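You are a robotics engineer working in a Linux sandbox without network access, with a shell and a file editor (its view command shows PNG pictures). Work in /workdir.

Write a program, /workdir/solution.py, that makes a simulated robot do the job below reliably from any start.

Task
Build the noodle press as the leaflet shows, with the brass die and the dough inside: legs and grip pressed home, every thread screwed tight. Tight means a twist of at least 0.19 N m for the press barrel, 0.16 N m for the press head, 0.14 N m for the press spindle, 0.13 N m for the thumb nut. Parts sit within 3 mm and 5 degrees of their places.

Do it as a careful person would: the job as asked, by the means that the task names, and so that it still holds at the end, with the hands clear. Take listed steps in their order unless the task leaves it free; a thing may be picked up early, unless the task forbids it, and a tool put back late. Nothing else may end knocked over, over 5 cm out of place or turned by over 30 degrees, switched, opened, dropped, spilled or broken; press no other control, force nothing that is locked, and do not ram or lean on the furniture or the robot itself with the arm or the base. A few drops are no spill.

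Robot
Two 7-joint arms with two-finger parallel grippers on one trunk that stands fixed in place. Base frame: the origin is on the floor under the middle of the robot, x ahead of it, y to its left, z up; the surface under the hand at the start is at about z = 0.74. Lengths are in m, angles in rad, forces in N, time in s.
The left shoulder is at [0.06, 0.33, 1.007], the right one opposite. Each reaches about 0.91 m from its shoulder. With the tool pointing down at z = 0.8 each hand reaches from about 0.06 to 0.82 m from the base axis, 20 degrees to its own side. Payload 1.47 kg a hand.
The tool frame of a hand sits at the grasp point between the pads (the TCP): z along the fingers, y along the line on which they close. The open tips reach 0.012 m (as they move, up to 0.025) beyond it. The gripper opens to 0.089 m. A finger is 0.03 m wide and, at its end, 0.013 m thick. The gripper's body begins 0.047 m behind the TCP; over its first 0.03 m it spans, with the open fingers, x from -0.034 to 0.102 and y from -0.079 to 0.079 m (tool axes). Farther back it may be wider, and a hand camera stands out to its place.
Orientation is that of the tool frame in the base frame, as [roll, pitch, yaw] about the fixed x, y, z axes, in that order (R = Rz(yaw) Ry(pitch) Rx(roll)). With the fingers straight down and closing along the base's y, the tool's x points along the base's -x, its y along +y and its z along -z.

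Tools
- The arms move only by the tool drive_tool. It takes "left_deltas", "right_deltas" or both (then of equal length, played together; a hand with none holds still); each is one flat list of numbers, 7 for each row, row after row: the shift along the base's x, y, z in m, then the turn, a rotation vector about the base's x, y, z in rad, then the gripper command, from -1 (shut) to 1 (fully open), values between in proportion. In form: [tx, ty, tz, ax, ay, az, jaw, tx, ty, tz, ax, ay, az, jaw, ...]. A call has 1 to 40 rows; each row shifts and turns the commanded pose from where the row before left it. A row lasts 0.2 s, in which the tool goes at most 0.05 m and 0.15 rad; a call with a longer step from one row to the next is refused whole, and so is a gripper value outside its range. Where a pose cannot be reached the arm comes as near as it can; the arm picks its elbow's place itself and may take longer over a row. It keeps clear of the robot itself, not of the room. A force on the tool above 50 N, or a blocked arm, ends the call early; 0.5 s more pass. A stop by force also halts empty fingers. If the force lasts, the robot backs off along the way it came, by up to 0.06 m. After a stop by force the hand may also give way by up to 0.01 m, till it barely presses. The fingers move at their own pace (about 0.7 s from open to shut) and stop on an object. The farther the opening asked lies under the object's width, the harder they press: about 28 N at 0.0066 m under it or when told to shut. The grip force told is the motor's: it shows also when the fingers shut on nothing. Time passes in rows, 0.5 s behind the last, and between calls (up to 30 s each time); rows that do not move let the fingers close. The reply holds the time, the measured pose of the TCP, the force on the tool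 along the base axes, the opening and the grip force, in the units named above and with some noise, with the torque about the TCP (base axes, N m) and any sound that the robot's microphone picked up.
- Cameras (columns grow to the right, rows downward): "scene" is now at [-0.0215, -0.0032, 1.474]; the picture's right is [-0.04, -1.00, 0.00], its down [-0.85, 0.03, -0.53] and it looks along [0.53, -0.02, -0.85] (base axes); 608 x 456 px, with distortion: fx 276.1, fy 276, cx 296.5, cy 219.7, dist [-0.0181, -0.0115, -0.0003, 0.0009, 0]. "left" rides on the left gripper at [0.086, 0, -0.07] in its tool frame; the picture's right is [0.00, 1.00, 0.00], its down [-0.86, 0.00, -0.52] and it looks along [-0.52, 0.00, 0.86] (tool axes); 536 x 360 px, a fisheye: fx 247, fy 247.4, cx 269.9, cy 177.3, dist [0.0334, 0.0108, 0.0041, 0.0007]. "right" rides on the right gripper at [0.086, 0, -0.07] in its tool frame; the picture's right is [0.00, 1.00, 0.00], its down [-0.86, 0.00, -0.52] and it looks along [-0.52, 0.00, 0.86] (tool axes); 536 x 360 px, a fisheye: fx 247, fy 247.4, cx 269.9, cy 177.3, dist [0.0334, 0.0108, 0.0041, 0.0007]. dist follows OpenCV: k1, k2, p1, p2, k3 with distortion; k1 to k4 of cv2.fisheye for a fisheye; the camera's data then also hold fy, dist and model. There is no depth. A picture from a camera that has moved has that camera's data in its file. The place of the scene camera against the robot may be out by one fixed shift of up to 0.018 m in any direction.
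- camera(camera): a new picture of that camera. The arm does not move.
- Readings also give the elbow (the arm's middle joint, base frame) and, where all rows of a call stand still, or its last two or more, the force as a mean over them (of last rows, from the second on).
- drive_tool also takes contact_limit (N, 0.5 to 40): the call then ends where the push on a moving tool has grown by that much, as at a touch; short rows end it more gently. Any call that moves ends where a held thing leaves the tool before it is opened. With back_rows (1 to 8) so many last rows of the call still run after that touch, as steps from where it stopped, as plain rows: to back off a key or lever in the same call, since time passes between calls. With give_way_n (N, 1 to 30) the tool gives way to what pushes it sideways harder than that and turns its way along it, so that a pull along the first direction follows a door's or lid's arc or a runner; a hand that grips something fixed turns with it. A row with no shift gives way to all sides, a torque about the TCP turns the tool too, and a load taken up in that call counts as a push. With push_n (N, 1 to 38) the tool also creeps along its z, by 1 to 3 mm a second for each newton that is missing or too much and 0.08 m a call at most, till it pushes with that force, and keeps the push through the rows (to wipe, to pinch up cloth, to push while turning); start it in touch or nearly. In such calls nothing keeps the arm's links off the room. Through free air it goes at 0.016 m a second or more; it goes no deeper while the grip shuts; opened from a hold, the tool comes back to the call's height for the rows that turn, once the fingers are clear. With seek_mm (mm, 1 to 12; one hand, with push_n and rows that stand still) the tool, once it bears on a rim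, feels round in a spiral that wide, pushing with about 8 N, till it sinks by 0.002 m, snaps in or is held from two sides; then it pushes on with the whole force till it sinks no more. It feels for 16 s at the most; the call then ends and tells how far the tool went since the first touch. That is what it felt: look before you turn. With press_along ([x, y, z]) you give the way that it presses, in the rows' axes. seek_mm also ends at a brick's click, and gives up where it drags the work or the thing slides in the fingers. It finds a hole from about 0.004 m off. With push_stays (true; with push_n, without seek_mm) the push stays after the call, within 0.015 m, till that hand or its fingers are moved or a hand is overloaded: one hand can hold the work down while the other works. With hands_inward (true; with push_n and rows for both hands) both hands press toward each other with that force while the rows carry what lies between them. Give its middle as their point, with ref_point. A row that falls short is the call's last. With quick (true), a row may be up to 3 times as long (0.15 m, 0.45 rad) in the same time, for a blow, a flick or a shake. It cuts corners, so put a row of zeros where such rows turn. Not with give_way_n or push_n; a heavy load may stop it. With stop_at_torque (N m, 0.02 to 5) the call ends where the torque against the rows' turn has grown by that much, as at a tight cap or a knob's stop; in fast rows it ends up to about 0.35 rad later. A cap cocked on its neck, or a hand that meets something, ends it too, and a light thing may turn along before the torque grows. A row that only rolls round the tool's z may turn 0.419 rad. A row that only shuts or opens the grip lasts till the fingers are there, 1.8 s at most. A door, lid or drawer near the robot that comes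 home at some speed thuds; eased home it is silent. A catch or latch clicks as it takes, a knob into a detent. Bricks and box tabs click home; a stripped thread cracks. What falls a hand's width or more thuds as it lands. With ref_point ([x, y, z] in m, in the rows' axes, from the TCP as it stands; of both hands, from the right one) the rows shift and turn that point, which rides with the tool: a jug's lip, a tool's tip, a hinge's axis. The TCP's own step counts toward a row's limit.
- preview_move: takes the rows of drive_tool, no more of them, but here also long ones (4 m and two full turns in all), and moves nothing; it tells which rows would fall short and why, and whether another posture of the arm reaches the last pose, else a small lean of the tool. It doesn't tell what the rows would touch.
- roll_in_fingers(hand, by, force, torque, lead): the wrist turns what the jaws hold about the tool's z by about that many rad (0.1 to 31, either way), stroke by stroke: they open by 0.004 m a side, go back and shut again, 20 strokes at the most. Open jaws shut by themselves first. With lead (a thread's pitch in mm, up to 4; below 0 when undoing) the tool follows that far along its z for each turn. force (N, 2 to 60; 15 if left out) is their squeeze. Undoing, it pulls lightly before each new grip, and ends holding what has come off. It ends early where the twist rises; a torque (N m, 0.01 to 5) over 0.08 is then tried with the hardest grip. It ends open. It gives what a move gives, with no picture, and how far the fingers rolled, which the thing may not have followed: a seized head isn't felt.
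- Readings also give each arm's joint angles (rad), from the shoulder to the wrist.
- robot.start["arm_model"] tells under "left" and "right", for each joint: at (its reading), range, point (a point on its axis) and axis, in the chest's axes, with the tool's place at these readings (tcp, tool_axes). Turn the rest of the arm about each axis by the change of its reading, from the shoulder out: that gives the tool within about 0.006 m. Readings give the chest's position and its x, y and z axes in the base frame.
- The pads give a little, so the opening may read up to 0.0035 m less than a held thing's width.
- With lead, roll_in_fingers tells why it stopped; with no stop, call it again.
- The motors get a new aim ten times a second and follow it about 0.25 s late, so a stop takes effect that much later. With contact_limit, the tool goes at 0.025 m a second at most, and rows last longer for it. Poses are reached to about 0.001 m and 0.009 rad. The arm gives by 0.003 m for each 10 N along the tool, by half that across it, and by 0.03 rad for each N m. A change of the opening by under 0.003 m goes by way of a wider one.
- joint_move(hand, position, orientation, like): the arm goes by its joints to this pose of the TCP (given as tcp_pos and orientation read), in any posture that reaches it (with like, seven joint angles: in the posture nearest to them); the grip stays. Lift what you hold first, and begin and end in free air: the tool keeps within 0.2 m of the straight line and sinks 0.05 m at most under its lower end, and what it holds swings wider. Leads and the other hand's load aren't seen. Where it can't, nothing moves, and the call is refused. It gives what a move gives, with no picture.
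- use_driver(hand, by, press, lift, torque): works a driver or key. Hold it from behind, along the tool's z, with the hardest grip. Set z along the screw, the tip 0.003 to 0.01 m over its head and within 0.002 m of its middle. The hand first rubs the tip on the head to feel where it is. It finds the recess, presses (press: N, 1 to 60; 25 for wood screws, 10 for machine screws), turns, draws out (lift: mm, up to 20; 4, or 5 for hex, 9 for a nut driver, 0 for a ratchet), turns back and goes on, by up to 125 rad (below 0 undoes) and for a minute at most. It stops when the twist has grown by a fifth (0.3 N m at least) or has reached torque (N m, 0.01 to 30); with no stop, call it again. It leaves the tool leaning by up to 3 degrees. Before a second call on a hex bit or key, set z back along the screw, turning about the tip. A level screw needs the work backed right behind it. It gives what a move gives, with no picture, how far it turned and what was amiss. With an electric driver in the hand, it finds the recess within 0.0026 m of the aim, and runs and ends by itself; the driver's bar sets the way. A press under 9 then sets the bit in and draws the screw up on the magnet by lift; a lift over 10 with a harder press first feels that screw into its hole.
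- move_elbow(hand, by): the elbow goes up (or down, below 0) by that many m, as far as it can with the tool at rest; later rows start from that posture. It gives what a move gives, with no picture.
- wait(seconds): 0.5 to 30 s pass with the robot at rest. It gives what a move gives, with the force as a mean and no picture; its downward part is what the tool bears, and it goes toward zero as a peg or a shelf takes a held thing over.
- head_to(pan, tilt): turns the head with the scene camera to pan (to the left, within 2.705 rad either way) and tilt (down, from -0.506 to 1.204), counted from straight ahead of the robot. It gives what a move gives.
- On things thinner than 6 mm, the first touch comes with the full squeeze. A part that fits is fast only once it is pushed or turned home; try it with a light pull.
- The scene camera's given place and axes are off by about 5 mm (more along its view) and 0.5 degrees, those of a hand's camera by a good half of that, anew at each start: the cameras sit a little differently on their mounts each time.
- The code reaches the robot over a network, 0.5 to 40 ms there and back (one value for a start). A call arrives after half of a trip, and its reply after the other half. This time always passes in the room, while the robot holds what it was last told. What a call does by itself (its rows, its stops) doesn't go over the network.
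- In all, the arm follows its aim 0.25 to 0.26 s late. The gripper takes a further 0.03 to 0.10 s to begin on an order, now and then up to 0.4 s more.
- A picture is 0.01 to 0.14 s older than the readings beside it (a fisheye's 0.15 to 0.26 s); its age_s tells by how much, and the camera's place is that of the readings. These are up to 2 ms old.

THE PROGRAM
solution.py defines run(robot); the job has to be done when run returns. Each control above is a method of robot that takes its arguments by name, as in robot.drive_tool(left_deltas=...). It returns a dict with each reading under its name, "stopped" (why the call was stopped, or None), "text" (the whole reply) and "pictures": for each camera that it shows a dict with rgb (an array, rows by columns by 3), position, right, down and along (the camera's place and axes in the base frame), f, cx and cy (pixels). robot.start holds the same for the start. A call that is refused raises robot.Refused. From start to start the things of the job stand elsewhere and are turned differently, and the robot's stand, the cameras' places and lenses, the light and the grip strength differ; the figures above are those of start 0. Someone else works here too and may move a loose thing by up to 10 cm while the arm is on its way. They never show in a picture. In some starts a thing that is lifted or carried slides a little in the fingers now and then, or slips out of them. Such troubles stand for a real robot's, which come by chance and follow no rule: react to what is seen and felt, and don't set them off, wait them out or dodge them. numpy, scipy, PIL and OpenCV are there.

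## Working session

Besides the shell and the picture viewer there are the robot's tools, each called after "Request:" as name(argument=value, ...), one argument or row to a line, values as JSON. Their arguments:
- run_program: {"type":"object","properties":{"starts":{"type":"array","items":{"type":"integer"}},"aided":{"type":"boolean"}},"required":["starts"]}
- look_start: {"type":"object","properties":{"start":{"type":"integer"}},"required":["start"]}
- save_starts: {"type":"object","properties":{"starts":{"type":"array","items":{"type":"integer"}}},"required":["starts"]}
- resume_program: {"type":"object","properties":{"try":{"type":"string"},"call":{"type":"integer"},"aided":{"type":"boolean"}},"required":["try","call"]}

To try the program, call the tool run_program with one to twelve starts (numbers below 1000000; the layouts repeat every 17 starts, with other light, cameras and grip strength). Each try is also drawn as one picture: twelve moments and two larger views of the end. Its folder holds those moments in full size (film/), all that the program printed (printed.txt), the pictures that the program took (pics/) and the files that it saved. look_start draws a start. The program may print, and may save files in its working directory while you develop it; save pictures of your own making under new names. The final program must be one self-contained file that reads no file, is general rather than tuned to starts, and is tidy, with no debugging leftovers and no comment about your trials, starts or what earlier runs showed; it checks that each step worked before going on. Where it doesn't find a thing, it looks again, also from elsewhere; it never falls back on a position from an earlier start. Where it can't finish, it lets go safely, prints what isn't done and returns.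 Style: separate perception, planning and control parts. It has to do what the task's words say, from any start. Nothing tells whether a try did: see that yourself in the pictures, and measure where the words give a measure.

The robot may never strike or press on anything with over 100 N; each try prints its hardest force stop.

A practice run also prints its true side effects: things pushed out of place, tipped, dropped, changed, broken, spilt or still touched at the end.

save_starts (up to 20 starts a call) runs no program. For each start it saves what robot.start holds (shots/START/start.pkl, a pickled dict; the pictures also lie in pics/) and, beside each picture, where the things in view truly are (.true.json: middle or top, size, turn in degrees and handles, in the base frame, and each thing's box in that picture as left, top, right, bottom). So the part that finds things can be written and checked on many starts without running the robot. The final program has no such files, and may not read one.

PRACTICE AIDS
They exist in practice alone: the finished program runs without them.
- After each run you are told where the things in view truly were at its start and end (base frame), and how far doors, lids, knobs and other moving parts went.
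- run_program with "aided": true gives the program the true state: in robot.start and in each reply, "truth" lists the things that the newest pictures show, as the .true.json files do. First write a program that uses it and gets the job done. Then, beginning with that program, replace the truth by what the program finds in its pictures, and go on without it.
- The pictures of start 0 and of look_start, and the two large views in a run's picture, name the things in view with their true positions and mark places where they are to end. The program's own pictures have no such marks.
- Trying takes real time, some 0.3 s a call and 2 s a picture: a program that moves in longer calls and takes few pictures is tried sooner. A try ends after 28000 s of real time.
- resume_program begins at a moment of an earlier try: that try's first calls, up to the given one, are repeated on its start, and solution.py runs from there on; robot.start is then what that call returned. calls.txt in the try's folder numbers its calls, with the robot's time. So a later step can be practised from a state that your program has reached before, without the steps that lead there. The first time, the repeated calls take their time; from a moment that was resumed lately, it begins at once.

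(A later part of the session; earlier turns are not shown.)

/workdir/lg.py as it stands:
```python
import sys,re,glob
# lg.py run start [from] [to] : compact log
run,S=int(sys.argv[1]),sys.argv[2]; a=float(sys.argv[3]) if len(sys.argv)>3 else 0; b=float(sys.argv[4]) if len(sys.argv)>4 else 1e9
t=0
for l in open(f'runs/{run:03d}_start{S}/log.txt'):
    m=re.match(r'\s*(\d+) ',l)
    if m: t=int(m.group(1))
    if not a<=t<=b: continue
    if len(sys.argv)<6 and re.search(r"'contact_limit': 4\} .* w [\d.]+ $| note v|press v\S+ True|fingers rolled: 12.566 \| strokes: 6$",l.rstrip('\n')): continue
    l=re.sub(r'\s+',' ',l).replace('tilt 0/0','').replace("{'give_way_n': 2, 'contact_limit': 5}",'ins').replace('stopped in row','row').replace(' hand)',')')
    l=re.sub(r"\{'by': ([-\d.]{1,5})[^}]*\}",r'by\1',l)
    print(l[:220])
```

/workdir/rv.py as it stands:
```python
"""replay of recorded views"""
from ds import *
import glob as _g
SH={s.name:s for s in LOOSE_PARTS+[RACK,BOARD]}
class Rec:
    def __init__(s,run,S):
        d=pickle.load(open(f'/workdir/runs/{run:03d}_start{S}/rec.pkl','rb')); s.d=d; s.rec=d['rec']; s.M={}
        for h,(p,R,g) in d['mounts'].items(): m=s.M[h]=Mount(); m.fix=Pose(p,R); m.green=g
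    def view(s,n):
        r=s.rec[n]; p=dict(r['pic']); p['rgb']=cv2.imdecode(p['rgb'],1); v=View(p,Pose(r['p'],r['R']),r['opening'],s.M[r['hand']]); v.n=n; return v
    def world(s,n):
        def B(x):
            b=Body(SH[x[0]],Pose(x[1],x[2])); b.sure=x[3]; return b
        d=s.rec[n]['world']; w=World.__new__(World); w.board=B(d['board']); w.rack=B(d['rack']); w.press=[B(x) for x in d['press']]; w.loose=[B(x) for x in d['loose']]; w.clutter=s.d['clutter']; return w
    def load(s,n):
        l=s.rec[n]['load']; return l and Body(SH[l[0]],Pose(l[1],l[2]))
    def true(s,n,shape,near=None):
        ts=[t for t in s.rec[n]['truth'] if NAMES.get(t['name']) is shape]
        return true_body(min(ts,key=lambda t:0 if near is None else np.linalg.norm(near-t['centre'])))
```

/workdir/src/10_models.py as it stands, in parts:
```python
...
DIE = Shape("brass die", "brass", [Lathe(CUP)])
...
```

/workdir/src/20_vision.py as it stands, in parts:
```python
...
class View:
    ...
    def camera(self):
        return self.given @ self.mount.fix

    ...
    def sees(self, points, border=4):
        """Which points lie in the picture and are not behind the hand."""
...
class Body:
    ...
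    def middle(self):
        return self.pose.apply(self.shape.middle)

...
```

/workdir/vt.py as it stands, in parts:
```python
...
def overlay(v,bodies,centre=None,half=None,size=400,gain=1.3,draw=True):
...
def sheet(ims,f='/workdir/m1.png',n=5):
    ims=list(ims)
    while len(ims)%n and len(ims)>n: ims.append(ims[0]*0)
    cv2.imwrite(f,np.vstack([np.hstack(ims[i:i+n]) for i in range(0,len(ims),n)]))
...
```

Request:
run_program(
  starts=[67,73,76,81,82,83,85,86],
  aided=true,
)

```text
start 67: the program ran to its end; ended at 1411 s after 502 calls; force stops 0; side effects: none; picture: runs/031_start67/film.png
truly, at the start (base frame, m): press base middle [0.48, 0.07, 0.763], turned -90.0 degrees; noodle dish middle [0.484, 0.424, 0.763], turned -36.0 degrees; three-armed collar middle [0.423, 0.244, 0.758], turned -177.0 degrees; brass die middle [0.524, -0.341, 0.759], turned 33.0 degrees; rice dough middle [0.383, -0.347, 0.77], turned 54.0 degrees; piston middle [0.477, -0.222, 0.764], turned -86.0 degrees; crank middle [0.651, 0.057, 0.764], turned -35.0 degrees; press leg middle [0.63, 0.45, 0.81], turned -90.0 degrees; press leg middle [0.63, 0.38, 0.81], turned -90.0 degrees; press leg middle [0.63, 0.31, 0.81], turned -90.0 degrees; press barrel middle [0.566, -0.111, 0.787], turned 59.0 degrees; press head middle [0.604, -0.211, 0.767], turned -82.0 degrees; press spindle middle [0.66, 0.184, 0.796], turned -95.0 degrees; thumb nut middle [0.65, -0.025, 0.758], turned -28.0 degrees; wooden grip middle [0.384, -0.193, 0.766], turned -47.0 degrees; steel die middle [0.475, -0.085, 0.759], turned -90.0 degrees
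truly, at the end (base frame, m): press base middle [0.48, 0.07, 0.763], turned -90.0 degrees; noodle dish middle [0.481, 0.07, 0.773], turned -34.0 degrees; three-armed collar middle [0.47, 0.054, 0.845], turned 149.0 degrees; crank middle [0.469, 0.043, 1.003], turned -112.0 degrees; press leg middle [0.444, 0.008, 0.807], turned -150.0 degrees; press leg middle [0.552, 0.07, 0.807], turned -58.0 degrees; press leg middle [0.444, 0.132, 0.807], turned -75.0 degrees; press barrel middle [0.48, 0.07, 0.882], turned 73.0 degrees; press head middle [0.48, 0.07, 0.927], turned -59.0 degrees; press spindle middle [0.48, 0.07, 0.963], turned -110.0 degrees; thumb nut middle [0.48, 0.07, 1.007], turned -72.0 degrees; wooden grip middle [0.457, 0.012, 1.016], turned -24.0 degrees
Fitting the leg: the leg slipped out of the fingers.
Fitting the collar: the collar slipped out of the fingers.
Fitting the dough: the dough slipped out of the fingers.
Fitting the piston: the piston slipped out of the fingers.
Fitting the thumb nut: the thumb nut slipped out of the fingers.
The noodle press is built.

start 73: the program ran to its end; ended at 1419 s after 510 calls; force stops 0; side effects: press collar was dropped, not set down; press spindle was dropped, not set down; picture: runs/031_start73/film.png
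truly, at the start (base frame, m): press base middle [0.53, 0.02, 0.763], turned -90.0 degrees; noodle dish middle [0.48, 0.37, 0.763], turned -90.0 degrees; three-armed collar middle [0.498, 0.21, 0.758], turned -90.0 degrees; brass die middle [0.415, -0.396, 0.759], turned 83.0 degrees; rice dough middle [0.589, -0.189, 0.77], turned -93.0 degrees; piston middle [0.528, -0.215, 0.764], turned -173.0 degrees; crank middle [0.526, -0.29, 0.764], turned -23.0 degrees; press leg middle [0.68, 0.4, 0.81], turned -90.0 degrees; press leg middle [0.68, 0.33, 0.81], turned -90.0 degrees; press leg middle [0.68, 0.26, 0.81], turned -90.0 degrees; press barrel middle [0.694, -0.307, 0.787], turned 68.0 degrees; press head middle [0.709, 0.086, 0.767], turned -2.0 degrees; press spindle middle [0.582, 0.331, 0.796], turned 26.0 degrees; thumb nut middle [0.607, -0.42, 0.75], turned -18.0 degrees; wooden grip middle [0.677, -0.376, 0.766], turned -68.0 degrees; steel die middle [0.525, -0.135, 0.759], turned -90.0 degrees
truly, at the end (base frame, m): press base middle [0.53, 0.02, 0.763], turned -90.0 degrees; noodle dish middle [0.531, 0.02, 0.773], turned -164.0 degrees; three-armed collar middle [0.52, 0.004, 0.845], turned 150.0 degrees; crank middle [0.504, 0.035, 1.003], turned 148.0 degrees; press leg middle [0.494, -0.042, 0.807], turned -135.0 degrees; press leg middle [0.494, 0.083, 0.807], turned -75.0 degrees; press leg middle [0.602, 0.02, 0.807], turned -75.0 degrees; press barrel middle [0.529, 0.02, 0.882], turned 98.0 degrees; press head middle [0.529, 0.02, 0.927], turned -20.0 degrees; press spindle middle [0.529, 0.02, 0.963], turned -30.0 degrees; thumb nut middle [0.529, 0.02, 1.007], turned -8.0 degrees; wooden grip middle [0.477, 0.052, 1.016], turned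 -25.0 degrees; orange t-shirt middle [0.488, 0.612, 0.778]
Fitting the collar: the collar slipped out of the fingers.
Fitting the brass die: the brass die slipped out of the fingers.
Fitting the head: the head slipped out of the fingers.
Fitting the spindle: the spindle slipped out of the fingers.
Fitting the spindle: it cannot be gripped along its axis.
The noodle press is built.

start 76: the program ran to its end; ended at 1706 s after 626 calls; force stops 0; side effects: none; picture: runs/031_start76/film.png
truly, at the start (base frame, m): press base middle [0.48, 0.07, 0.763], turned -90.0 degrees; noodle dish middle [0.381, 0.455, 0.763], turned -89.0 degrees; three-armed collar middle [0.475, 0.283, 0.758], turned -70.0 degrees; brass die middle [0.656, -0.077, 0.759], turned -98.0 degrees; rice dough middle [0.653, -0.342, 0.77], turned 96.0 degrees; piston middle [0.585, -0.098, 0.764], turned -19.0 degrees; crank middle [0.321, -0.216, 0.76], turned -111.0 degrees; press leg middle [0.63, 0.45, 0.81], turned -90.0 degrees; press leg middle [0.63, 0.38, 0.81], turned -90.0 degrees; press leg middle [0.63, 0.31, 0.81], turned -90.0 degrees; press barrel middle [0.384, -0.112, 0.787], turned 69.0 degrees; press head middle [0.498, -0.196, 0.767], turned -93.0 degrees; press spindle middle [0.669, 0.023, 0.796], turned 47.0 degrees; thumb nut middle [0.446, -0.38, 0.748], turned -16.0 degrees; wooden grip middle [0.626, -0.201, 0.766], turned 131.0 degrees; steel die middle [0.475, -0.085, 0.759], turned -90.0 degrees
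truly, at the end (base frame, m): press base middle [0.48, 0.07, 0.763], turned -90.0 degrees; noodle dish middle [0.48, 0.07, 0.773], turned 167.0 degrees; three-armed collar middle [0.498, 0.069, 0.845], turned -90.0 degrees; crank middle [0.452, 0.064, 1.003], turned -169.0 degrees; press leg middle [0.444, 0.008, 0.807], turned -150.0 degrees; press leg middle [0.444, 0.132, 0.807], turned -164.0 degrees; press leg middle [0.552, 0.07, 0.807], turned -75.0 degrees; press barrel middle [0.48, 0.07, 0.882], turned 101.0 degrees; press head middle [0.48, 0.07, 0.927], turned -157.0 degrees; press spindle middle [0.48, 0.07, 0.963], turned -168.0 degrees; thumb nut middle [0.48, 0.07, 1.007], turned -130.0 degrees; wooden grip middle [0.42, 0.057, 1.016], turned -7.0 degrees
Fitting the barrel: the barrel slipped out of the fingers.
Fitting the head: the head slipped out of the fingers.
Fitting the spindle: the spindle slipped out of the fingers.
Fitting the spindle: it does not go in.
Fitting the thumb nut: the thumb nut slipped out of the fingers.
Fitting the grip: the grip slipped out of the fingers.
Fitting the grip: the grip slipped out of the fingers.
The noodle press is built.

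start 81: the program ran to its end; ended at 1236 s after 689 calls; force stops 0; side effects: none; picture: runs/031_start81/film.png
truly, at the start (base frame, m): press base middle [0.48, -0.03, 0.763], turned -90.0 degrees; noodle dish middle [0.498, 0.336, 0.763], turned 178.0 degrees; three-armed collar middle [0.41, 0.178, 0.758], turned 28.0 degrees; brass die middle [0.41, -0.264, 0.759], turned 92.0 degrees; rice dough middle [0.648, -0.288, 0.77], turned 165.0 degrees; piston middle [0.657, -0.444, 0.764], turned 37.0 degrees; crank middle [0.646, -0.187, 0.764], turned 110.0 degrees; press leg middle [0.63, 0.35, 0.81], turned -90.0 degrees; press leg middle [0.63, 0.28, 0.81], turned -90.0 degrees; press leg middle [0.63, 0.21, 0.81], turned -90.0 degrees; press barrel middle [0.519, -0.481, 0.784], turned -111.0 degrees; press head middle [0.556, -0.202, 0.767], turned -94.0 degrees; press spindle middle [0.699, 0.259, 0.786], turned 176.0 degrees; thumb nut middle [0.467, -0.355, 0.758], turned -169.0 degrees; wooden grip middle [0.319, -0.251, 0.751], turned -92.0 degrees; orange t-shirt middle [0.438, 0.562, 0.778]
truly, at the end (base frame, m): press base middle [0.48, -0.03, 0.763], turned -90.0 degrees; noodle dish middle [0.479, -0.03, 0.773], turned 89.0 degrees; three-armed collar middle [0.472, -0.014, 0.845], turned 30.0 degrees; piston middle [0.481, -0.031, 0.916], turned 0.0 degrees; crank middle [0.646, -0.187, 0.764], turned 110.0 degrees; press leg middle [0.445, 0.033, 0.807], turned -135.0 degrees; press leg middle [0.552, -0.03, 0.807], turned -75.0 degrees; press leg middle [0.444, -0.092, 0.807], turned -16.0 degrees; press barrel middle [0.481, -0.03, 0.882], turned -49.0 degrees; press head middle [0.556, -0.202, 0.767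], turned -94.0 degrees; press spindle middle [0.699, 0.259, 0.786], turned 176.0 degrees; thumb nut middle [0.467, -0.355, 0.758], turned -169.0 degrees; wooden grip middle [0.319, -0.251, 0.75], turned -93.0 degrees; orange t-shirt middle [0.438, 0.562, 0.778]; steel die middle [0.475, -0.185, 0.759], turned -90.0 degrees
Fitting the leg: the leg slipped out of the fingers.
Fitting the leg: the leg slipped out of the fingers.
Fitting the brass die: the brass die slipped out of the fingers.
Fitting the piston: it does not sit down in its place.
Fitting the piston: it does not sit down in its place.
Fitting the piston: it does not sit down in its place.
Fitting the piston: it does not sit down in its place.
Fitting the piston: it does not sit down in its place.
Fitting the piston: it does not sit down in its place.
Stopped: the piston could not be fitted. Not in place: piston, head, spindle, crank, thumb nut, grip.

start 82: the program ran to its end; ended at 1459 s after 520 calls; force stops 0; side effects: press dough was dropped, not set down; press piston was dropped, not set down; press crank was dropped, not set down; picture: runs/031_start82/film.png
truly, at the start (base frame, m): press base middle [0.361, 0.113, 0.763], turned -92.0 degrees; noodle dish middle [0.422, 0.484, 0.763], turned 30.0 degrees; three-armed collar middle [0.398, 0.31, 0.758], turned -90.0 degrees; brass die middle [0.608, 0.099, 0.759], turned 133.0 degrees; rice dough middle [0.357, -0.058, 0.77], turned -23.0 degrees; piston middle [0.461, -0.222, 0.764], turned -63.0 degrees; crank middle [0.292, -0.24, 0.764], turned 139.0 degrees; press leg middle [0.58, 0.5, 0.81], turned -90.0 degrees; press leg middle [0.58, 0.43, 0.81], turned -90.0 degrees; press leg middle [0.58, 0.36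, 0.81], turned -90.0 degrees; press barrel middle [0.39, -0.325, 0.785], turned 169.0 degrees; press head middle [0.481, -0.323, 0.765], turned -84.0 degrees; press spindle middle [0.664, 0.229, 0.786], turned -17.0 degrees; thumb nut middle [0.596, 0.015, 0.758], turned 133.0 degrees; wooden grip middle [0.491, -0.073, 0.766], turned -168.0 degrees; steel die middle [0.425, -0.035, 0.759], turned -90.0 degrees
truly, at the end (base frame, m): press base middle [0.361, 0.113, 0.763], turned -92.0 degrees; noodle dish middle [0.362, 0.113, 0.773], turned 27.0 degrees; three-armed collar middle [0.379, 0.112, 0.845], turned -92.0 degrees; crank middle [0.338, 0.132, 1.003], turned 138.0 degrees; press leg middle [0.327, 0.177, 0.807], turned -167.0 degrees; press leg middle [0.323, 0.052, 0.807], turned -153.0 degrees; press leg middle [0.433, 0.111, 0.807], turned -167.0 degrees; press barrel middle [0.361, 0.113, 0.882], turned -104.0 degrees; press head middle [0.361, 0.113, 0.927], turned -3.0 degrees; press spindle middle [0.361, 0.113, 0.963], turned -40.0 degrees; thumb nut middle [0.361, 0.113, 1.007], turned 92.0 degrees; wooden grip middle [0.314, 0.154, 1.016], turned 138.0 degrees; wooden block middle [0.579, 0.395, 0.765], turned -90.0 degrees
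Fitting the dough: the dough slipped out of the fingers.
Fitting the piston: the piston slipped out of the fingers.
Fitting the crank: the crank slipped out of the fingers.
Fitting the grip: the grip slipped out of the fingers.
The noodle press is built.

start 83: the program ran to its end; ended at 1394 s after 487 calls; force stops 0; side effects: press dish was dropped, not set down; press dough was dropped, not set down; press piston was dropped, not set down; picture: runs/031_start83/film.png
truly, at the start (base frame, m): press base middle [0.38, 0.07, 0.763], turned -90.0 degrees; noodle dish middle [0.363, 0.441, 0.763], turned -5.0 degrees; three-armed collar middle [0.348, 0.26, 0.758], turned -90.0 degrees; brass die middle [0.224, 0.011, 0.756], turned -114.0 degrees; rice dough middle [0.485, -0.345, 0.77], turned -44.0 degrees; piston middle [0.405, -0.155, 0.764], turned -32.0 degrees; crank middle [0.239, -0.107, 0.764], turned 52.0 degrees; press leg middle [0.53, 0.45, 0.81], turned -90.0 degrees; press leg middle [0.53, 0.38, 0.81], turned -90.0 degrees; press leg middle [0.53, 0.31, 0.81], turned -90.0 degrees; press barrel middle [0.397, -0.375, 0.785], turned -116.0 degrees; press head middle [0.549, -0.227, 0.767], turned 16.0 degrees; press spindle middle [0.27, 0.377, 0.796], turned 124.0 degrees; thumb nut middle [0.474, -0.196, 0.758], turned -48.0 degrees; wooden grip middle [0.29, -0.377, 0.757], turned 63.0 degrees; steel die middle [0.375, -0.085, 0.759], turned -90.0 degrees
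truly, at the end (base frame, m): press base middle [0.38, 0.07, 0.763], turned -90.0 degrees; noodle dish middle [0.38, 0.072, 0.773], turned -109.0 degrees; three-armed collar middle [0.398, 0.071, 0.845], turned -90.0 degrees; crank middle [0.35, 0.071, 1.003], turned 178.0 degrees; press leg middle [0.452, 0.07, 0.807], turned -165.0 degrees; press leg middle [0.344, 0.133, 0.807], turned -114.0 degrees; press leg middle [0.344, 0.008, 0.807], turned 150.0 degrees; press barrel middle [0.38, 0.071, 0.882], turned -39.0 degrees; press head middle [0.38, 0.071, 0.927], turned 55.0 degrees; press spindle middle [0.38, 0.071, 0.963], turned 90.0 degrees; thumb nut middle [0.38, 0.071, 1.007], turned -38.0 degrees; wooden grip middle [0.318, 0.072, 1.016], turned 119.0 degrees; wooden block middle [0.53, 0.345, 0.765], turned -90.0 degrees; orange t-shirt middle [0.338, 0.662, 0.778]
Fitting the leg: the leg slipped out of the fingers.
Fitting the dish: the dish slipped out of the fingers.
Fitting the dough: the dough slipped out of the fingers.
Fitting the piston: the piston slipped out of the fingers.
The noodle press is built.

start 85: the program ran to its end; ended at 1360 s after 478 calls; force stops 0; side effects: none; picture: runs/031_start85/film.png
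truly, at the start (base frame, m): press base middle [0.43, -0.03, 0.763], turned -90.0 degrees; noodle dish middle [0.312, 0.286, 0.763], turned -1.0 degrees; three-armed collar middle [0.463, 0.157, 0.758], turned 94.0 degrees; brass die middle [0.591, -0.306, 0.759], turned -38.0 degrees; rice dough middle [0.495, -0.4, 0.77], turned -112.0 degrees; piston middle [0.375, -0.45, 0.764], turned -5.0 degrees; crank middle [0.279, -0.14, 0.763], turned 146.0 degrees; press leg middle [0.58, 0.35, 0.81], turned -90.0 degrees; press leg middle [0.58, 0.28, 0.81], turned -90.0 degrees; press leg middle [0.58, 0.21, 0.81], turned -90.0 degrees; press barrel middle [0.344, -0.327, 0.787], turned -111.0 degrees; press head middle [0.589, -0.43, 0.767], turned -44.0 degrees; press spindle middle [0.302, 0.076, 0.796], turned 145.0 degrees; thumb nut middle [0.508, -0.228, 0.758], turned -71.0 degrees; wooden grip middle [0.269, -0.346, 0.757], turned 94.0 degrees; green board middle [0.46, -0.03, 0.745], turned -90.0 degrees
truly, at the end (base frame, m): press base middle [0.43, -0.03, 0.763], turned -90.0 degrees; noodle dish middle [0.43, -0.03, 0.773], turned -90.0 degrees; three-armed collar middle [0.421, -0.014, 0.845], turned 29.0 degrees; crank middle [0.402, -0.039, 1.003], turned -163.0 degrees; press leg middle [0.502, -0.03, 0.807], turned 180.0 degrees; press leg middle [0.394, 0.033, 0.807], turned -135.0 degrees; press leg middle [0.394, -0.092, 0.807], turned -177.0 degrees; press barrel middle [0.43, -0.03, 0.882], turned -67.0 degrees; press head middle [0.43, -0.03, 0.927], turned 6.0 degrees; press spindle middle [0.43, -0.03, 0.963], turned 109.0 degrees; thumb nut middle [0.43, -0.03, 1.007], turned -72.0 degrees; wooden grip middle [0.371, -0.049, 1.016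], turned -159.0 degrees; orange t-shirt middle [0.388, 0.562, 0.778]; steel die middle [0.428, -0.186, 0.759], turned -90.0 degrees; blue plastic basin middle [0.495, 0.557, 0.765], turned -90.0 degrees
Fitting the leg: the leg slipped out of the fingers.
Fitting the barrel: the barrel slipped out of the fingers.
Fitting the dough: the dough slipped out of the fingers.
Fitting the thumb nut: the thumb nut slipped out of the fingers.
The noodle press is built.

start 86: the program ran to its end; ended at 763 s after 372 calls; force stops 0; side effects: none; picture: runs/031_start86/film.png
truly, at the start (base frame, m): press base middle [0.43, 0.02, 0.763], turned -90.0 degrees; noodle dish middle [0.448, 0.389, 0.763], turned -117.0 degrees; three-armed collar middle [0.401, 0.22, 0.758], turned -84.0 degrees; brass die middle [0.472, -0.266, 0.759], turned -50.0 degrees; rice dough middle [0.506, -0.373, 0.77], turned 36.0 degrees; piston middle [0.609, -0.429, 0.759], turned -44.0 degrees; crank middle [0.46, -0.435, 0.754], turned 8.0 degrees; press leg middle [0.58, 0.4, 0.81], turned -90.0 degrees; press leg middle [0.58, 0.33, 0.81], turned -90.0 degrees; press leg middle [0.58, 0.26, 0.81], turned -90.0 degrees; press barrel middle [0.598, 0.018, 0.787], turned -126.0 degrees; press head middle [0.548, -0.173, 0.767], turned 119.0 degrees; press spindle middle [0.663, 0.293, 0.786], turned -150.0 degrees; thumb nut middle [0.272, -0.047, 0.748], turned -24.0 degrees; wooden grip middle [0.383, -0.42, 0.757], turned 14.0 degrees; steel die middle [0.425, -0.135, 0.759], turned -90.0 degrees
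truly, at the end (base frame, m): press base middle [0.43, 0.02, 0.763], turned -90.0 degrees; noodle dish middle [0.43, 0.02, 0.773], turned 153.0 degrees; three-armed collar middle [0.448, 0.02, 0.845], turned -90.0 degrees; rice dough middle [0.43, 0.02, 0.868], turned 62.0 degrees; piston middle [0.548, -0.173, 0.799], turned 4.0 degrees; crank middle [0.46, -0.435, 0.754], turned 8.0 degrees; press leg middle [0.394, -0.042, 0.807], turned -99.0 degrees; press leg middle [0.394, 0.082, 0.807], turned -75.0 degrees; press leg middle [0.502, 0.02, 0.807], turned -75.0 degrees; press barrel middle [0.43, 0.02, 0.882], turned -140.0 degrees; press head middle [0.548, -0.173, 0.767], turned 119.0 degrees; press spindle middle [0.663, 0.293, 0.786], turned -150.0 degrees; thumb nut middle [0.272, -0.047, 0.748], turned -24.0 degrees; wooden grip middle [0.383, -0.42, 0.757], turned 14.0 degrees; orange t-shirt middle [0.388, 0.612, 0.778]; wooden block middle [0.58, 0.295, 0.765], turned -90.0 degrees
Fitting the leg: the leg slipped out of the fingers.
Fitting the dough: the dough slipped out of the fingers.
Fitting the head: the fingers did not close on the head as they should.
Fitting the head: the fingers did not close on the head as they should.
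Fitting the head: the fingers did not close on the head as they should.
Fitting the head: the fingers do not get round the head.
Fitting the head: the fingers did not close on the head as they should.
Fitting the head: the fingers did not close on the head as they should.
Stopped: the head could not be fitted. Not in place: head, spindle, crank, thumb nut, grip.
```

```bash
cd /workdir && python3 lg.py 31 86 | sed -n '/== dough/,$p' | cut -c1-220 | head -70
```

```text
 396 #171 == dough right final c0.7 lean0 depth0 aside0 [ 0.506 -0.373 0.77 ] -> [0.43 0.02 0.894] real 859 
 406 confirm v43 dough True s0.80 err[ 1.6 1. -0. ]  
 410 closed w39.0 grip [0.7 0. 0.9] 
 414 !! INJECTED drop dough 2 22 [ 0.506 -0.373 0.975] 
 414 !! Fitting the dough: the dough slipped out of the fingers. 
 426 confirm v44,45,46 crank True s0.74 err[0.4 0.6 0.6]  dyaw 0.2 
 426 FIND v44,45,46 ['dough'] -> 1 
 dough s0.59 [ 0.508 -0.373 0.77 ] sure err[-0.1 0.4 -0.1]  
 426 #189 == dough right final c0.7 lean0 depth0 aside0 [ 0.508 -0.373 0.77 ] -> [0.43 0.02 0.894] real 910 
 432 confirm v47 dough True s0.78 err[ 0.9 0.9 -0.1]  
 436 closed w37.9 grip [ 0.7 0. -0.7] 
 443 held v48 s0.75 [-0.5 -0.4 0.8] [-0.2 -0.6 -0. ] nom err[0.7 1. 1.1]  
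 448 #200 drive r ins p [0.4302, 0.0206, 0.9467] F [0.4, 0.3, -0.4] w 0.0368 
 458 #207 drive r {'contact_limit': 5} p [0.4302, 0.0207, 0.9123] F [-1.2, -0.6, 0.9] w 0.0 row 13 (right): touch 
 474 FIND v49,50,51 ['piston'] -> 1 
 piston s0.73 [ 0.609 -0.429 0.759] err[ 0.4 1. -0.5] tilt 15/15 
 474 #217 == piston right final c1.5 lean0 depth0 aside0 [ 0.609 -0.429 0.759] -> [0.43 0.021 0.903] real 987 
 481 confirm v52 piston True s0.72 err[ 0.6 1. -0.5] tilt 15/15 
 485 closed w15.5 grip [0.2 0. 1. ] 
 492 held v53 s0.72 [ 1.1 -0.6 2.2] [-0.2 -0.3 0. ] nom err[ 0.1 -0. 2.5]  
 495 #228 drive r ins p [0.4307, 0.0212, 0.9632] F [-0.5, -0.1, -0.9] w 0.0155 row 6 (right): touch 
 514 #229 drive r {'push_n': 8, 'seek_mm': 3, 'press_along': [0, 0, -1]} p [0.4314, 0.0198, 0.9381] F [-1.1, 5.3, 3.1] w 0.0155 the right tool went since the first touch: [0.001, -0.001, -0.0028] 
 524 #236 drive r {'contact_limit': 5} p [0.4306, 0.0203, 0.939] F [1.3, 0.1, 0.7] w 0.0156 
 526 #238 == head right final c-1.2 lean0 depth0 aside0 [ 0.548 -0.172 0.768] -> [0.43 0.02 0.915] real 1125 
 533 #241 drive r {} p [0.5488, -0.1731, 0.8243] F [0.2, 0.2, 1.5] w 0.0473 heard: thud 
 533 confirm v54 head True s0.55 err[0.4 0.4 0.6]  
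 540 !! Fitting the head: the fingers did not close on the head as they should. 
 552 FIND v55,56,57 ['head'] -> 1 
 head s0.48 [ 0.548 -0.172 0.768] err[0.1 0.9 0.6]  
 552 #255 == head right final c-1.2 lean0 depth0 aside0 [ 0.548 -0.172 0.768] -> [0.43 0.02 0.915] real 1171 
 560 confirm v58 head True s0.52 err[-0.2 0.9 0.6]  
 567 !! Fitting the head: the fingers did not close on the head as they should. 
 627 FIND v59..70 ['head'] -> 1 
 head s0.56 [ 0.548 -0.172 0.768] sure err[0.5 0.6 0.6]  
 627 #293 == head right final c-1.2 lean0 depth0 aside0 [ 0.548 -0.172 0.768] -> [0.43 0.019 0.915] real 1279 
 640 confirm v71 head True s0.55 err[0.7 0.4 0.6]  
 647 !! Fitting the head: the fingers did not close on the head as they should. 
 658 FIND v72,73,74 ['head'] -> 1 
 head s0.51 [ 0.548 -0.173 0.768] sure err[-0.1 0.4 0.6]  
 658 #309 == head right final c-1.0 lean0 depth0 aside0 [ 0.548 -0.173 0.768] -> [0.43 0.019 0.915] real 1322 
 664 confirm v75 head True s0.52 err[-0. 0.6 0.6]  
 666 #314 drive r {'contact_limit': 4} p [0.5483, -0.1725, 0.817] F [0.2, -0.3, -0.5] w 0.0485 row 3 (right): touch 
 667 !! Fitting the head: the fingers do not get round the head. 
 713 FIND v76..87 ['head'] -> 1 
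 head s0.54 [ 0.548 -0.173 0.768] sure err[-0. 0.1 0.6]  
 713 #345 == head right final c-1.0 lean0 depth0 aside0 [ 0.548 -0.173 0.768] -> [0.43 0.019 0.915] real 1407 
 727 confirm v88 head True s0.52 err[ 0.4 -0.5 0.6]  
 734 !! Fitting the head: the fingers did not close on the head as they should. 
 744 FIND v89,90,91 ['head'] -> 1 
 head s0.43 [ 0.548 -0.172 0.768] err[-0.3 1. 0.6]  
 744 #361 == head right final c-0.7 lean0 depth0 aside0 [ 0.548 -0.172 0.768] -> [0.43 0.019 0.915] real 1447 
 750 confirm v92 head True s0.53 err[-0.4 0.5 0.6]  
 757 !! Fitting the head: the fingers did not close on the head as they should. 
Traceback (most recent call last): 
 File "solution.py", line 2507, in _carry 
 try: _co(b,step) 
 ~~~^^^^^^^^ 
 File "solution.py", line 2453, in g 
 r=f(*a,**k) 
 File "solution.py", line 2224, in carry_out 
 raise Trouble(f"the {step.shape.name} could not be fitted") 
<run_path>.Trouble: the head could not be fitted 
 
 763 !! Stopped: the head could not be fitted. Not in place: head, spindle, crank, thumb nut, grip. 
END 763 real 1473 
```

```bash
cd /workdir && python3 lg.py 31 81 | sed -n '/== brass die/,$p' | cut -c1-220 | head -75
```

```text
 400 #185 == brass die right final c0.9 lean0 depth0 aside0 [ 0.411 -0.264 0.759] -> [ 0.479 -0.03 0.844] real 866 
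 412 confirm v46 brass die True s0.68 err[1.2 0.5 0. ]  
 416 closed w46.0 grip [ 0.6 0. -0. ] 
 420 #195 drive r {} p [0.4694, -0.1345, 0.9081] F [0.3, 0.0, -0.5] w 0.0664 heard: thud 
 421 !! INJECTED drop brass die 8 20 [ 0.469 -0.135 0.908] 
 421 !! Fitting the brass die: the brass die slipped out of the fingers. 
 438 confirm v47,48,49 steel die True s0.59 err[ 0.4 -0.2 -0. ]  
 438 FIND v47,48,49 ['brass die'] -> 1 
 brass die s0.53 [ 0.4 -0.213 0.759] sure err[ 0.3 -0.2 -0. ] tilt 0/180 
 454 confirm v50,51,52 steel die True s0.67 err[-0.9 -0.2 -0. ]  
 454 FIND v50,51,52 ['brass die', 'grip'] -> 2 
 brass die s0.51 [ 0.4 -0.213 0.759] sure err[-0.3 -0.2 -0. ] tilt 0/180 
 grip s0.57 [ 0.319 -0.252 0.75 ] err[-0.3 -0.5 -1.3] tilt 85/86 
 454 #215 == brass die right final c0.9 lean0 depth0 aside0 [ 0.4 -0.213 0.759] -> [ 0.479 -0.03 0.844] real 955 
 462 confirm v53 brass die True s0.49 err[ 0.7 0.3 -0. ] tilt 0/180 
 466 closed w46.8 grip [-1.6 0. -0.6] 
 472 held v54 s0.58 [-0.8 -0.2 0.1] [ 0.3 -1.7 -0. ] nom err[ 0.2 1.1 -0.4] tilt 0/179 
 476 #226 drive r ins p [0.4797, -0.028, 0.8776] F [0.1, 0.2, 0.3] w 0.0468 row 10 (right): touch 
 478 fitted v55 brass die s0.65 shown 175 dz0.4 tilt1 err[-0.2 1.1 0.5] tilt 1/180 
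 492 FIND v56,57,58 ['barrel'] -> 1 
 barrel s0.70 [ 0.519 -0.481 0.782] err[ 0.4 -0.4 -1.5] tilt 13/13 
 492 #237 == barrel right final c-1.0 lean0 depth0 aside0 [ 0.519 -0.481 0.782] -> [ 0.48 -0.03 0.851] real 1024 
 500 confirm v59 barrel True s0.68 err[ 0.7 -0.4 -1.2] tilt 13/13 
 505 closed w54.3 grip [0.9 0. 0.3] 
 512 held v60 s0.71 [-0.5 0.6 3.8] [-0. -0.2 0. ] nom err[0.3 0.7 4. ]  SLID err[0.2 0.1 0.1]  
 516 #249 drive r ins p [0.4796, -0.0307, 0.9192] F [-0.4, 0.7, -2.6] w 0.0537 row 11 (right): touch 
 573 #250 roll_ r by12.56 p [0.48, -0.0298, 0.9135] F [-0.1, 0.8, -0.1] w 0.0685 fingers rolled: 12.078 | strokes: 7 | stopped: the twist at the wrist rose to the torque asked for 
 585 #252 roll_ r by0.6 p [0.4802, -0.0297, 0.9094] F [-0.5, -0.4, 0.8] w 0.0681 fingers rolled: 0.017 | strokes: 2 | stopped: the twist at the wrist rose to the torque asked for 
 588 fitted v61 barrel s0.84 shown 285 dz-0.0 tilt0 err[-0. -0.7 -0. ]  
 588 #255 == dough right final c0.7 lean0 depth0 aside0 [ 0.648 -0.288 0.77 ] -> [ 0.48 -0.031 0.894] real 1251 
 593 confirm v62 dough True s0.80 err[ 1.8 -0.1 -0. ]  
 597 closed w38.2 grip [-0.5 0. 0.1] 
 603 held v63 s0.60 [ 0.6 0.4 -0.8] [ 0.4 -0.5 -0. ] nom err[ 1. 1.4 -0.4] tilt 0/1 
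 608 #267 drive r ins p [0.4809, -0.0302, 0.9463] F [0.1, -0.3, -0.8] w 0.0382 
 616 #273 drive r {'contact_limit': 5} p [0.4803, -0.0306, 0.9263] F [-0.1, -0.3, -0.3] w 0.0001 row 7 (right): touch 
 617 #274 drive r {'push_n': 12} p [0.481, -0.0301, 0.9263] F [-3.9, -1.4, 13.3] w 0.0001 
 621 #277 drive r {'contact_limit': 5} p [0.4838, -0.0268, 0.9264] F [0.3, 1.0, 1.0] w 0.0001 row 6 (right): touch 
 622 #278 drive r {'push_n': 12} p [0.4843, -0.0264, 0.9264] F [-3.8, -1.3, 13.6] w 0.0001 
 626 #281 drive r {'contact_limit': 5} p [0.4761, -0.0343, 0.9261] F [0.5, -0.6, 1.1] w 0.0001 row 6 (right): touch 
 627 #282 drive r {'push_n': 12} p [0.4766, -0.0338, 0.926] F [-4.0, -2.6, 14.1] w 0.0001 
 630 #285 drive r {'contact_limit': 5} p [0.4834, -0.0352, 0.9262] F [0.7, 1.2, 0.2] w 0.0001 row 6 (right): touch 
 632 #286 drive r {'push_n': 12} p [0.4839, -0.0348, 0.926] F [-3.4, -2.9, 13.4] w 0.0001 
 635 #289 drive r {'contact_limit': 5} p [0.4764, -0.0261, 0.9262] F [0.0, -0.3, 0.2] w 0.0001 row 6 (right): touch 
 637 #290 drive r {'push_n': 12} p [0.4768, -0.0258, 0.926] F [-3.9, -2.3, 13.7] w 0.0001 
 640 #293 drive r {'contact_limit': 5} p [0.4795, -0.0306, 0.9265] F [0.1, -0.2, 0.6] w 0.0001 row 6 (right): touch 
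 641 #294 drive r {'push_n': 12} p [0.48, -0.0302, 0.9264] F [-2.9, -1.2, 11.9] w 0.0001 
 644 #296 == piston right final c1.2 lean0 depth0 aside0 [ 0.657 -0.444 0.764] -> [ 0.48 -0.03 0.903] real 1386 
 651 confirm v64 piston True s0.69 err[ 1.4 -1. -0. ]  
 655 closed w15.7 grip [-0.1 0. -0.9] 
 656 !! FAKE press shift 
 661 held v65 s0.78 [-0.9 0.3 0.6] [ 0.4 -0.4 -0. ] nom err[ 1.7 0.5 -0.1]  
 661 press v65 False s0.22 err[-38.9 8.3 -0.1]  dyaw 17.7 
 706 held v72 s0.75 [-1. 0.3 0.7] [ 0.6 -0.5 -0. ] nom err[ 1.3 -0.1 0.2]  
 710 #326 drive r ins p [0.481, -0.0296, 0.9451] F [-0.2, -0.7, -1.9] w 0.0157 
 718 #333 drive r {'contact_limit': 5} p [0.4806, -0.0297, 0.9543] F [0.1, -0.3, 2.1] w 0.0 row 6 (right): touch 
 720 #334 drive r {'push_n': 12} p [0.4813, -0.0293, 0.9541] F [-1.6, -2.1, 11.2] w 0.0 
 723 #337 drive r {'contact_limit': 5} p [0.4845, -0.0301, 0.9545] F [0.5, 0.0, 0.6] w 0.0 row 6 (right): touch 
 724 #338 drive r {'push_n': 12} p [0.4853, -0.0293, 0.9541] F [-1.2, -1.2, 10.9] w 0.0 
 728 #341 drive r {'contact_limit': 5} p [0.4753, -0.0304, 0.9544] F [-1.1, 0.2, 1.1] w 0.0 row 6 (right): touch 
 729 #342 drive r {'push_n': 12} p [0.4759, -0.0297, 0.9542] F [-2.1, -1.5, 12.0] w 0.0 
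 733 #345 drive r {'contact_limit': 5} p [0.4799, -0.0372, 0.9543] F [-0.3, -0.5, 0.5] w 0.0 row 6 (right): touch 
 734 #346 drive r {'push_n': 12} p [0.4802, -0.0366, 0.9544] F [-4.9, -3.6, 13.4] w 0.0 
 738 #349 drive r {'contact_limit': 5} p [0.4793, -0.0244, 0.9543] F [0.6, 0.0, -0.4] w 0.0 row 6 (right): touch 
 739 #350 drive r {'push_n': 12} p [0.4793, -0.0242, 0.9541] F [-4.1, -3.2, 12.6] w 0.0 
 743 #353 drive r {'contact_limit': 5} p [0.4806, -0.0306, 0.9544] F [-1.1, -0.5, 0.9] w 0.0 row 6 (right): touch 
 744 #354 drive r {'push_n': 12} p [0.4807, -0.0303, 0.9542] F [-3.2, -3.1, 11.8] w 0.0 
 746 fitted v73 piston s0.78 shown 61 dz11.6 tilt1 err[-0.4 -0.8 -2.3] tilt 1/0 
 757 fitted v73,74,75,76 piston s0.73 shown 258 dz12.7 tilt1 err[-0.1 -0.8 -1.3] tilt 1/0 
 757 !! Fitting the piston: it does not sit down in its place. 
 757 #365 == piston right final c2.0 lean0 depth-4 aside0 [ 0.481 -0.03 0.915] -> [ 0.48 -0.03 0.903] real 1616 
 764 confirm v77 piston True s0.76 err[-0. -0.5 -1.3] tilt 1/0 
 768 closed w16.2 grip [-1.6 0. 0.3] 
 772 held v78 s0.77 [ 0.1 0.1 -0.4] [ 0.3 0.2 -0. ] nom err[ 0.2 -0.4 -0.9] tilt 0/1 
 775 #376 drive r ins p [0.4813, -0.029, 0.95] F [1.0, -0.1, -2.0] w 0.0162 
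 783 #383 drive r {'contact_limit': 5} p [0.4813, -0.0301, 0.9543] F [0.4, -0.1, 0.9] w 0.0 row 7 (right): touch 
```

```bash
cd /workdir && export OMP_NUM_THREADS=1 OPENBLAS_NUM_THREADS=1 && sed -n 228,240p runs/031_start86/calls.txt | cut -c1-330; cat > g29.py <<'E'
from rv import *
ims=[]
R=Rec(31,81)
for n in (46,47,48,49,50,51,52,53,54,55):
    v=R.view(n); t=R.true(n if n not in (47,48,50,51) else 52,DIE); ims.append(overlay(v,[t],size=300,draw=False))
for run,S in ((30,70),(25,23)):
  R=Rec(run,S); k=0
  for n,r in enumerate(R.rec):
    try: t=R.true(n,DIE)
    except ValueError: continue
    v=R.view(n)
    if np.linalg.norm(v.camera.p-t.middle)<0.33 and v.sees(t.middle[None])[0] and k<5: ims.append(overlay(v,[t],size=300,draw=False)); k+=1
sheet(ims)
E
python3 g29.py
```

```text
228 495.2 s drive_tool
229 513.9 s drive_tool
230 515.3 s drive_tool
231 516.6 s drive_tool
232 517.7 s drive_tool
233 518.7 s joint_move
234 519.9 s drive_tool
235 521.0 s drive_tool
236 524.3 s drive_tool
237 525.2 s drive_tool
238 526.4 s drive_tool
239 529.4 s drive_tool
240 531.3 s joint_move
```

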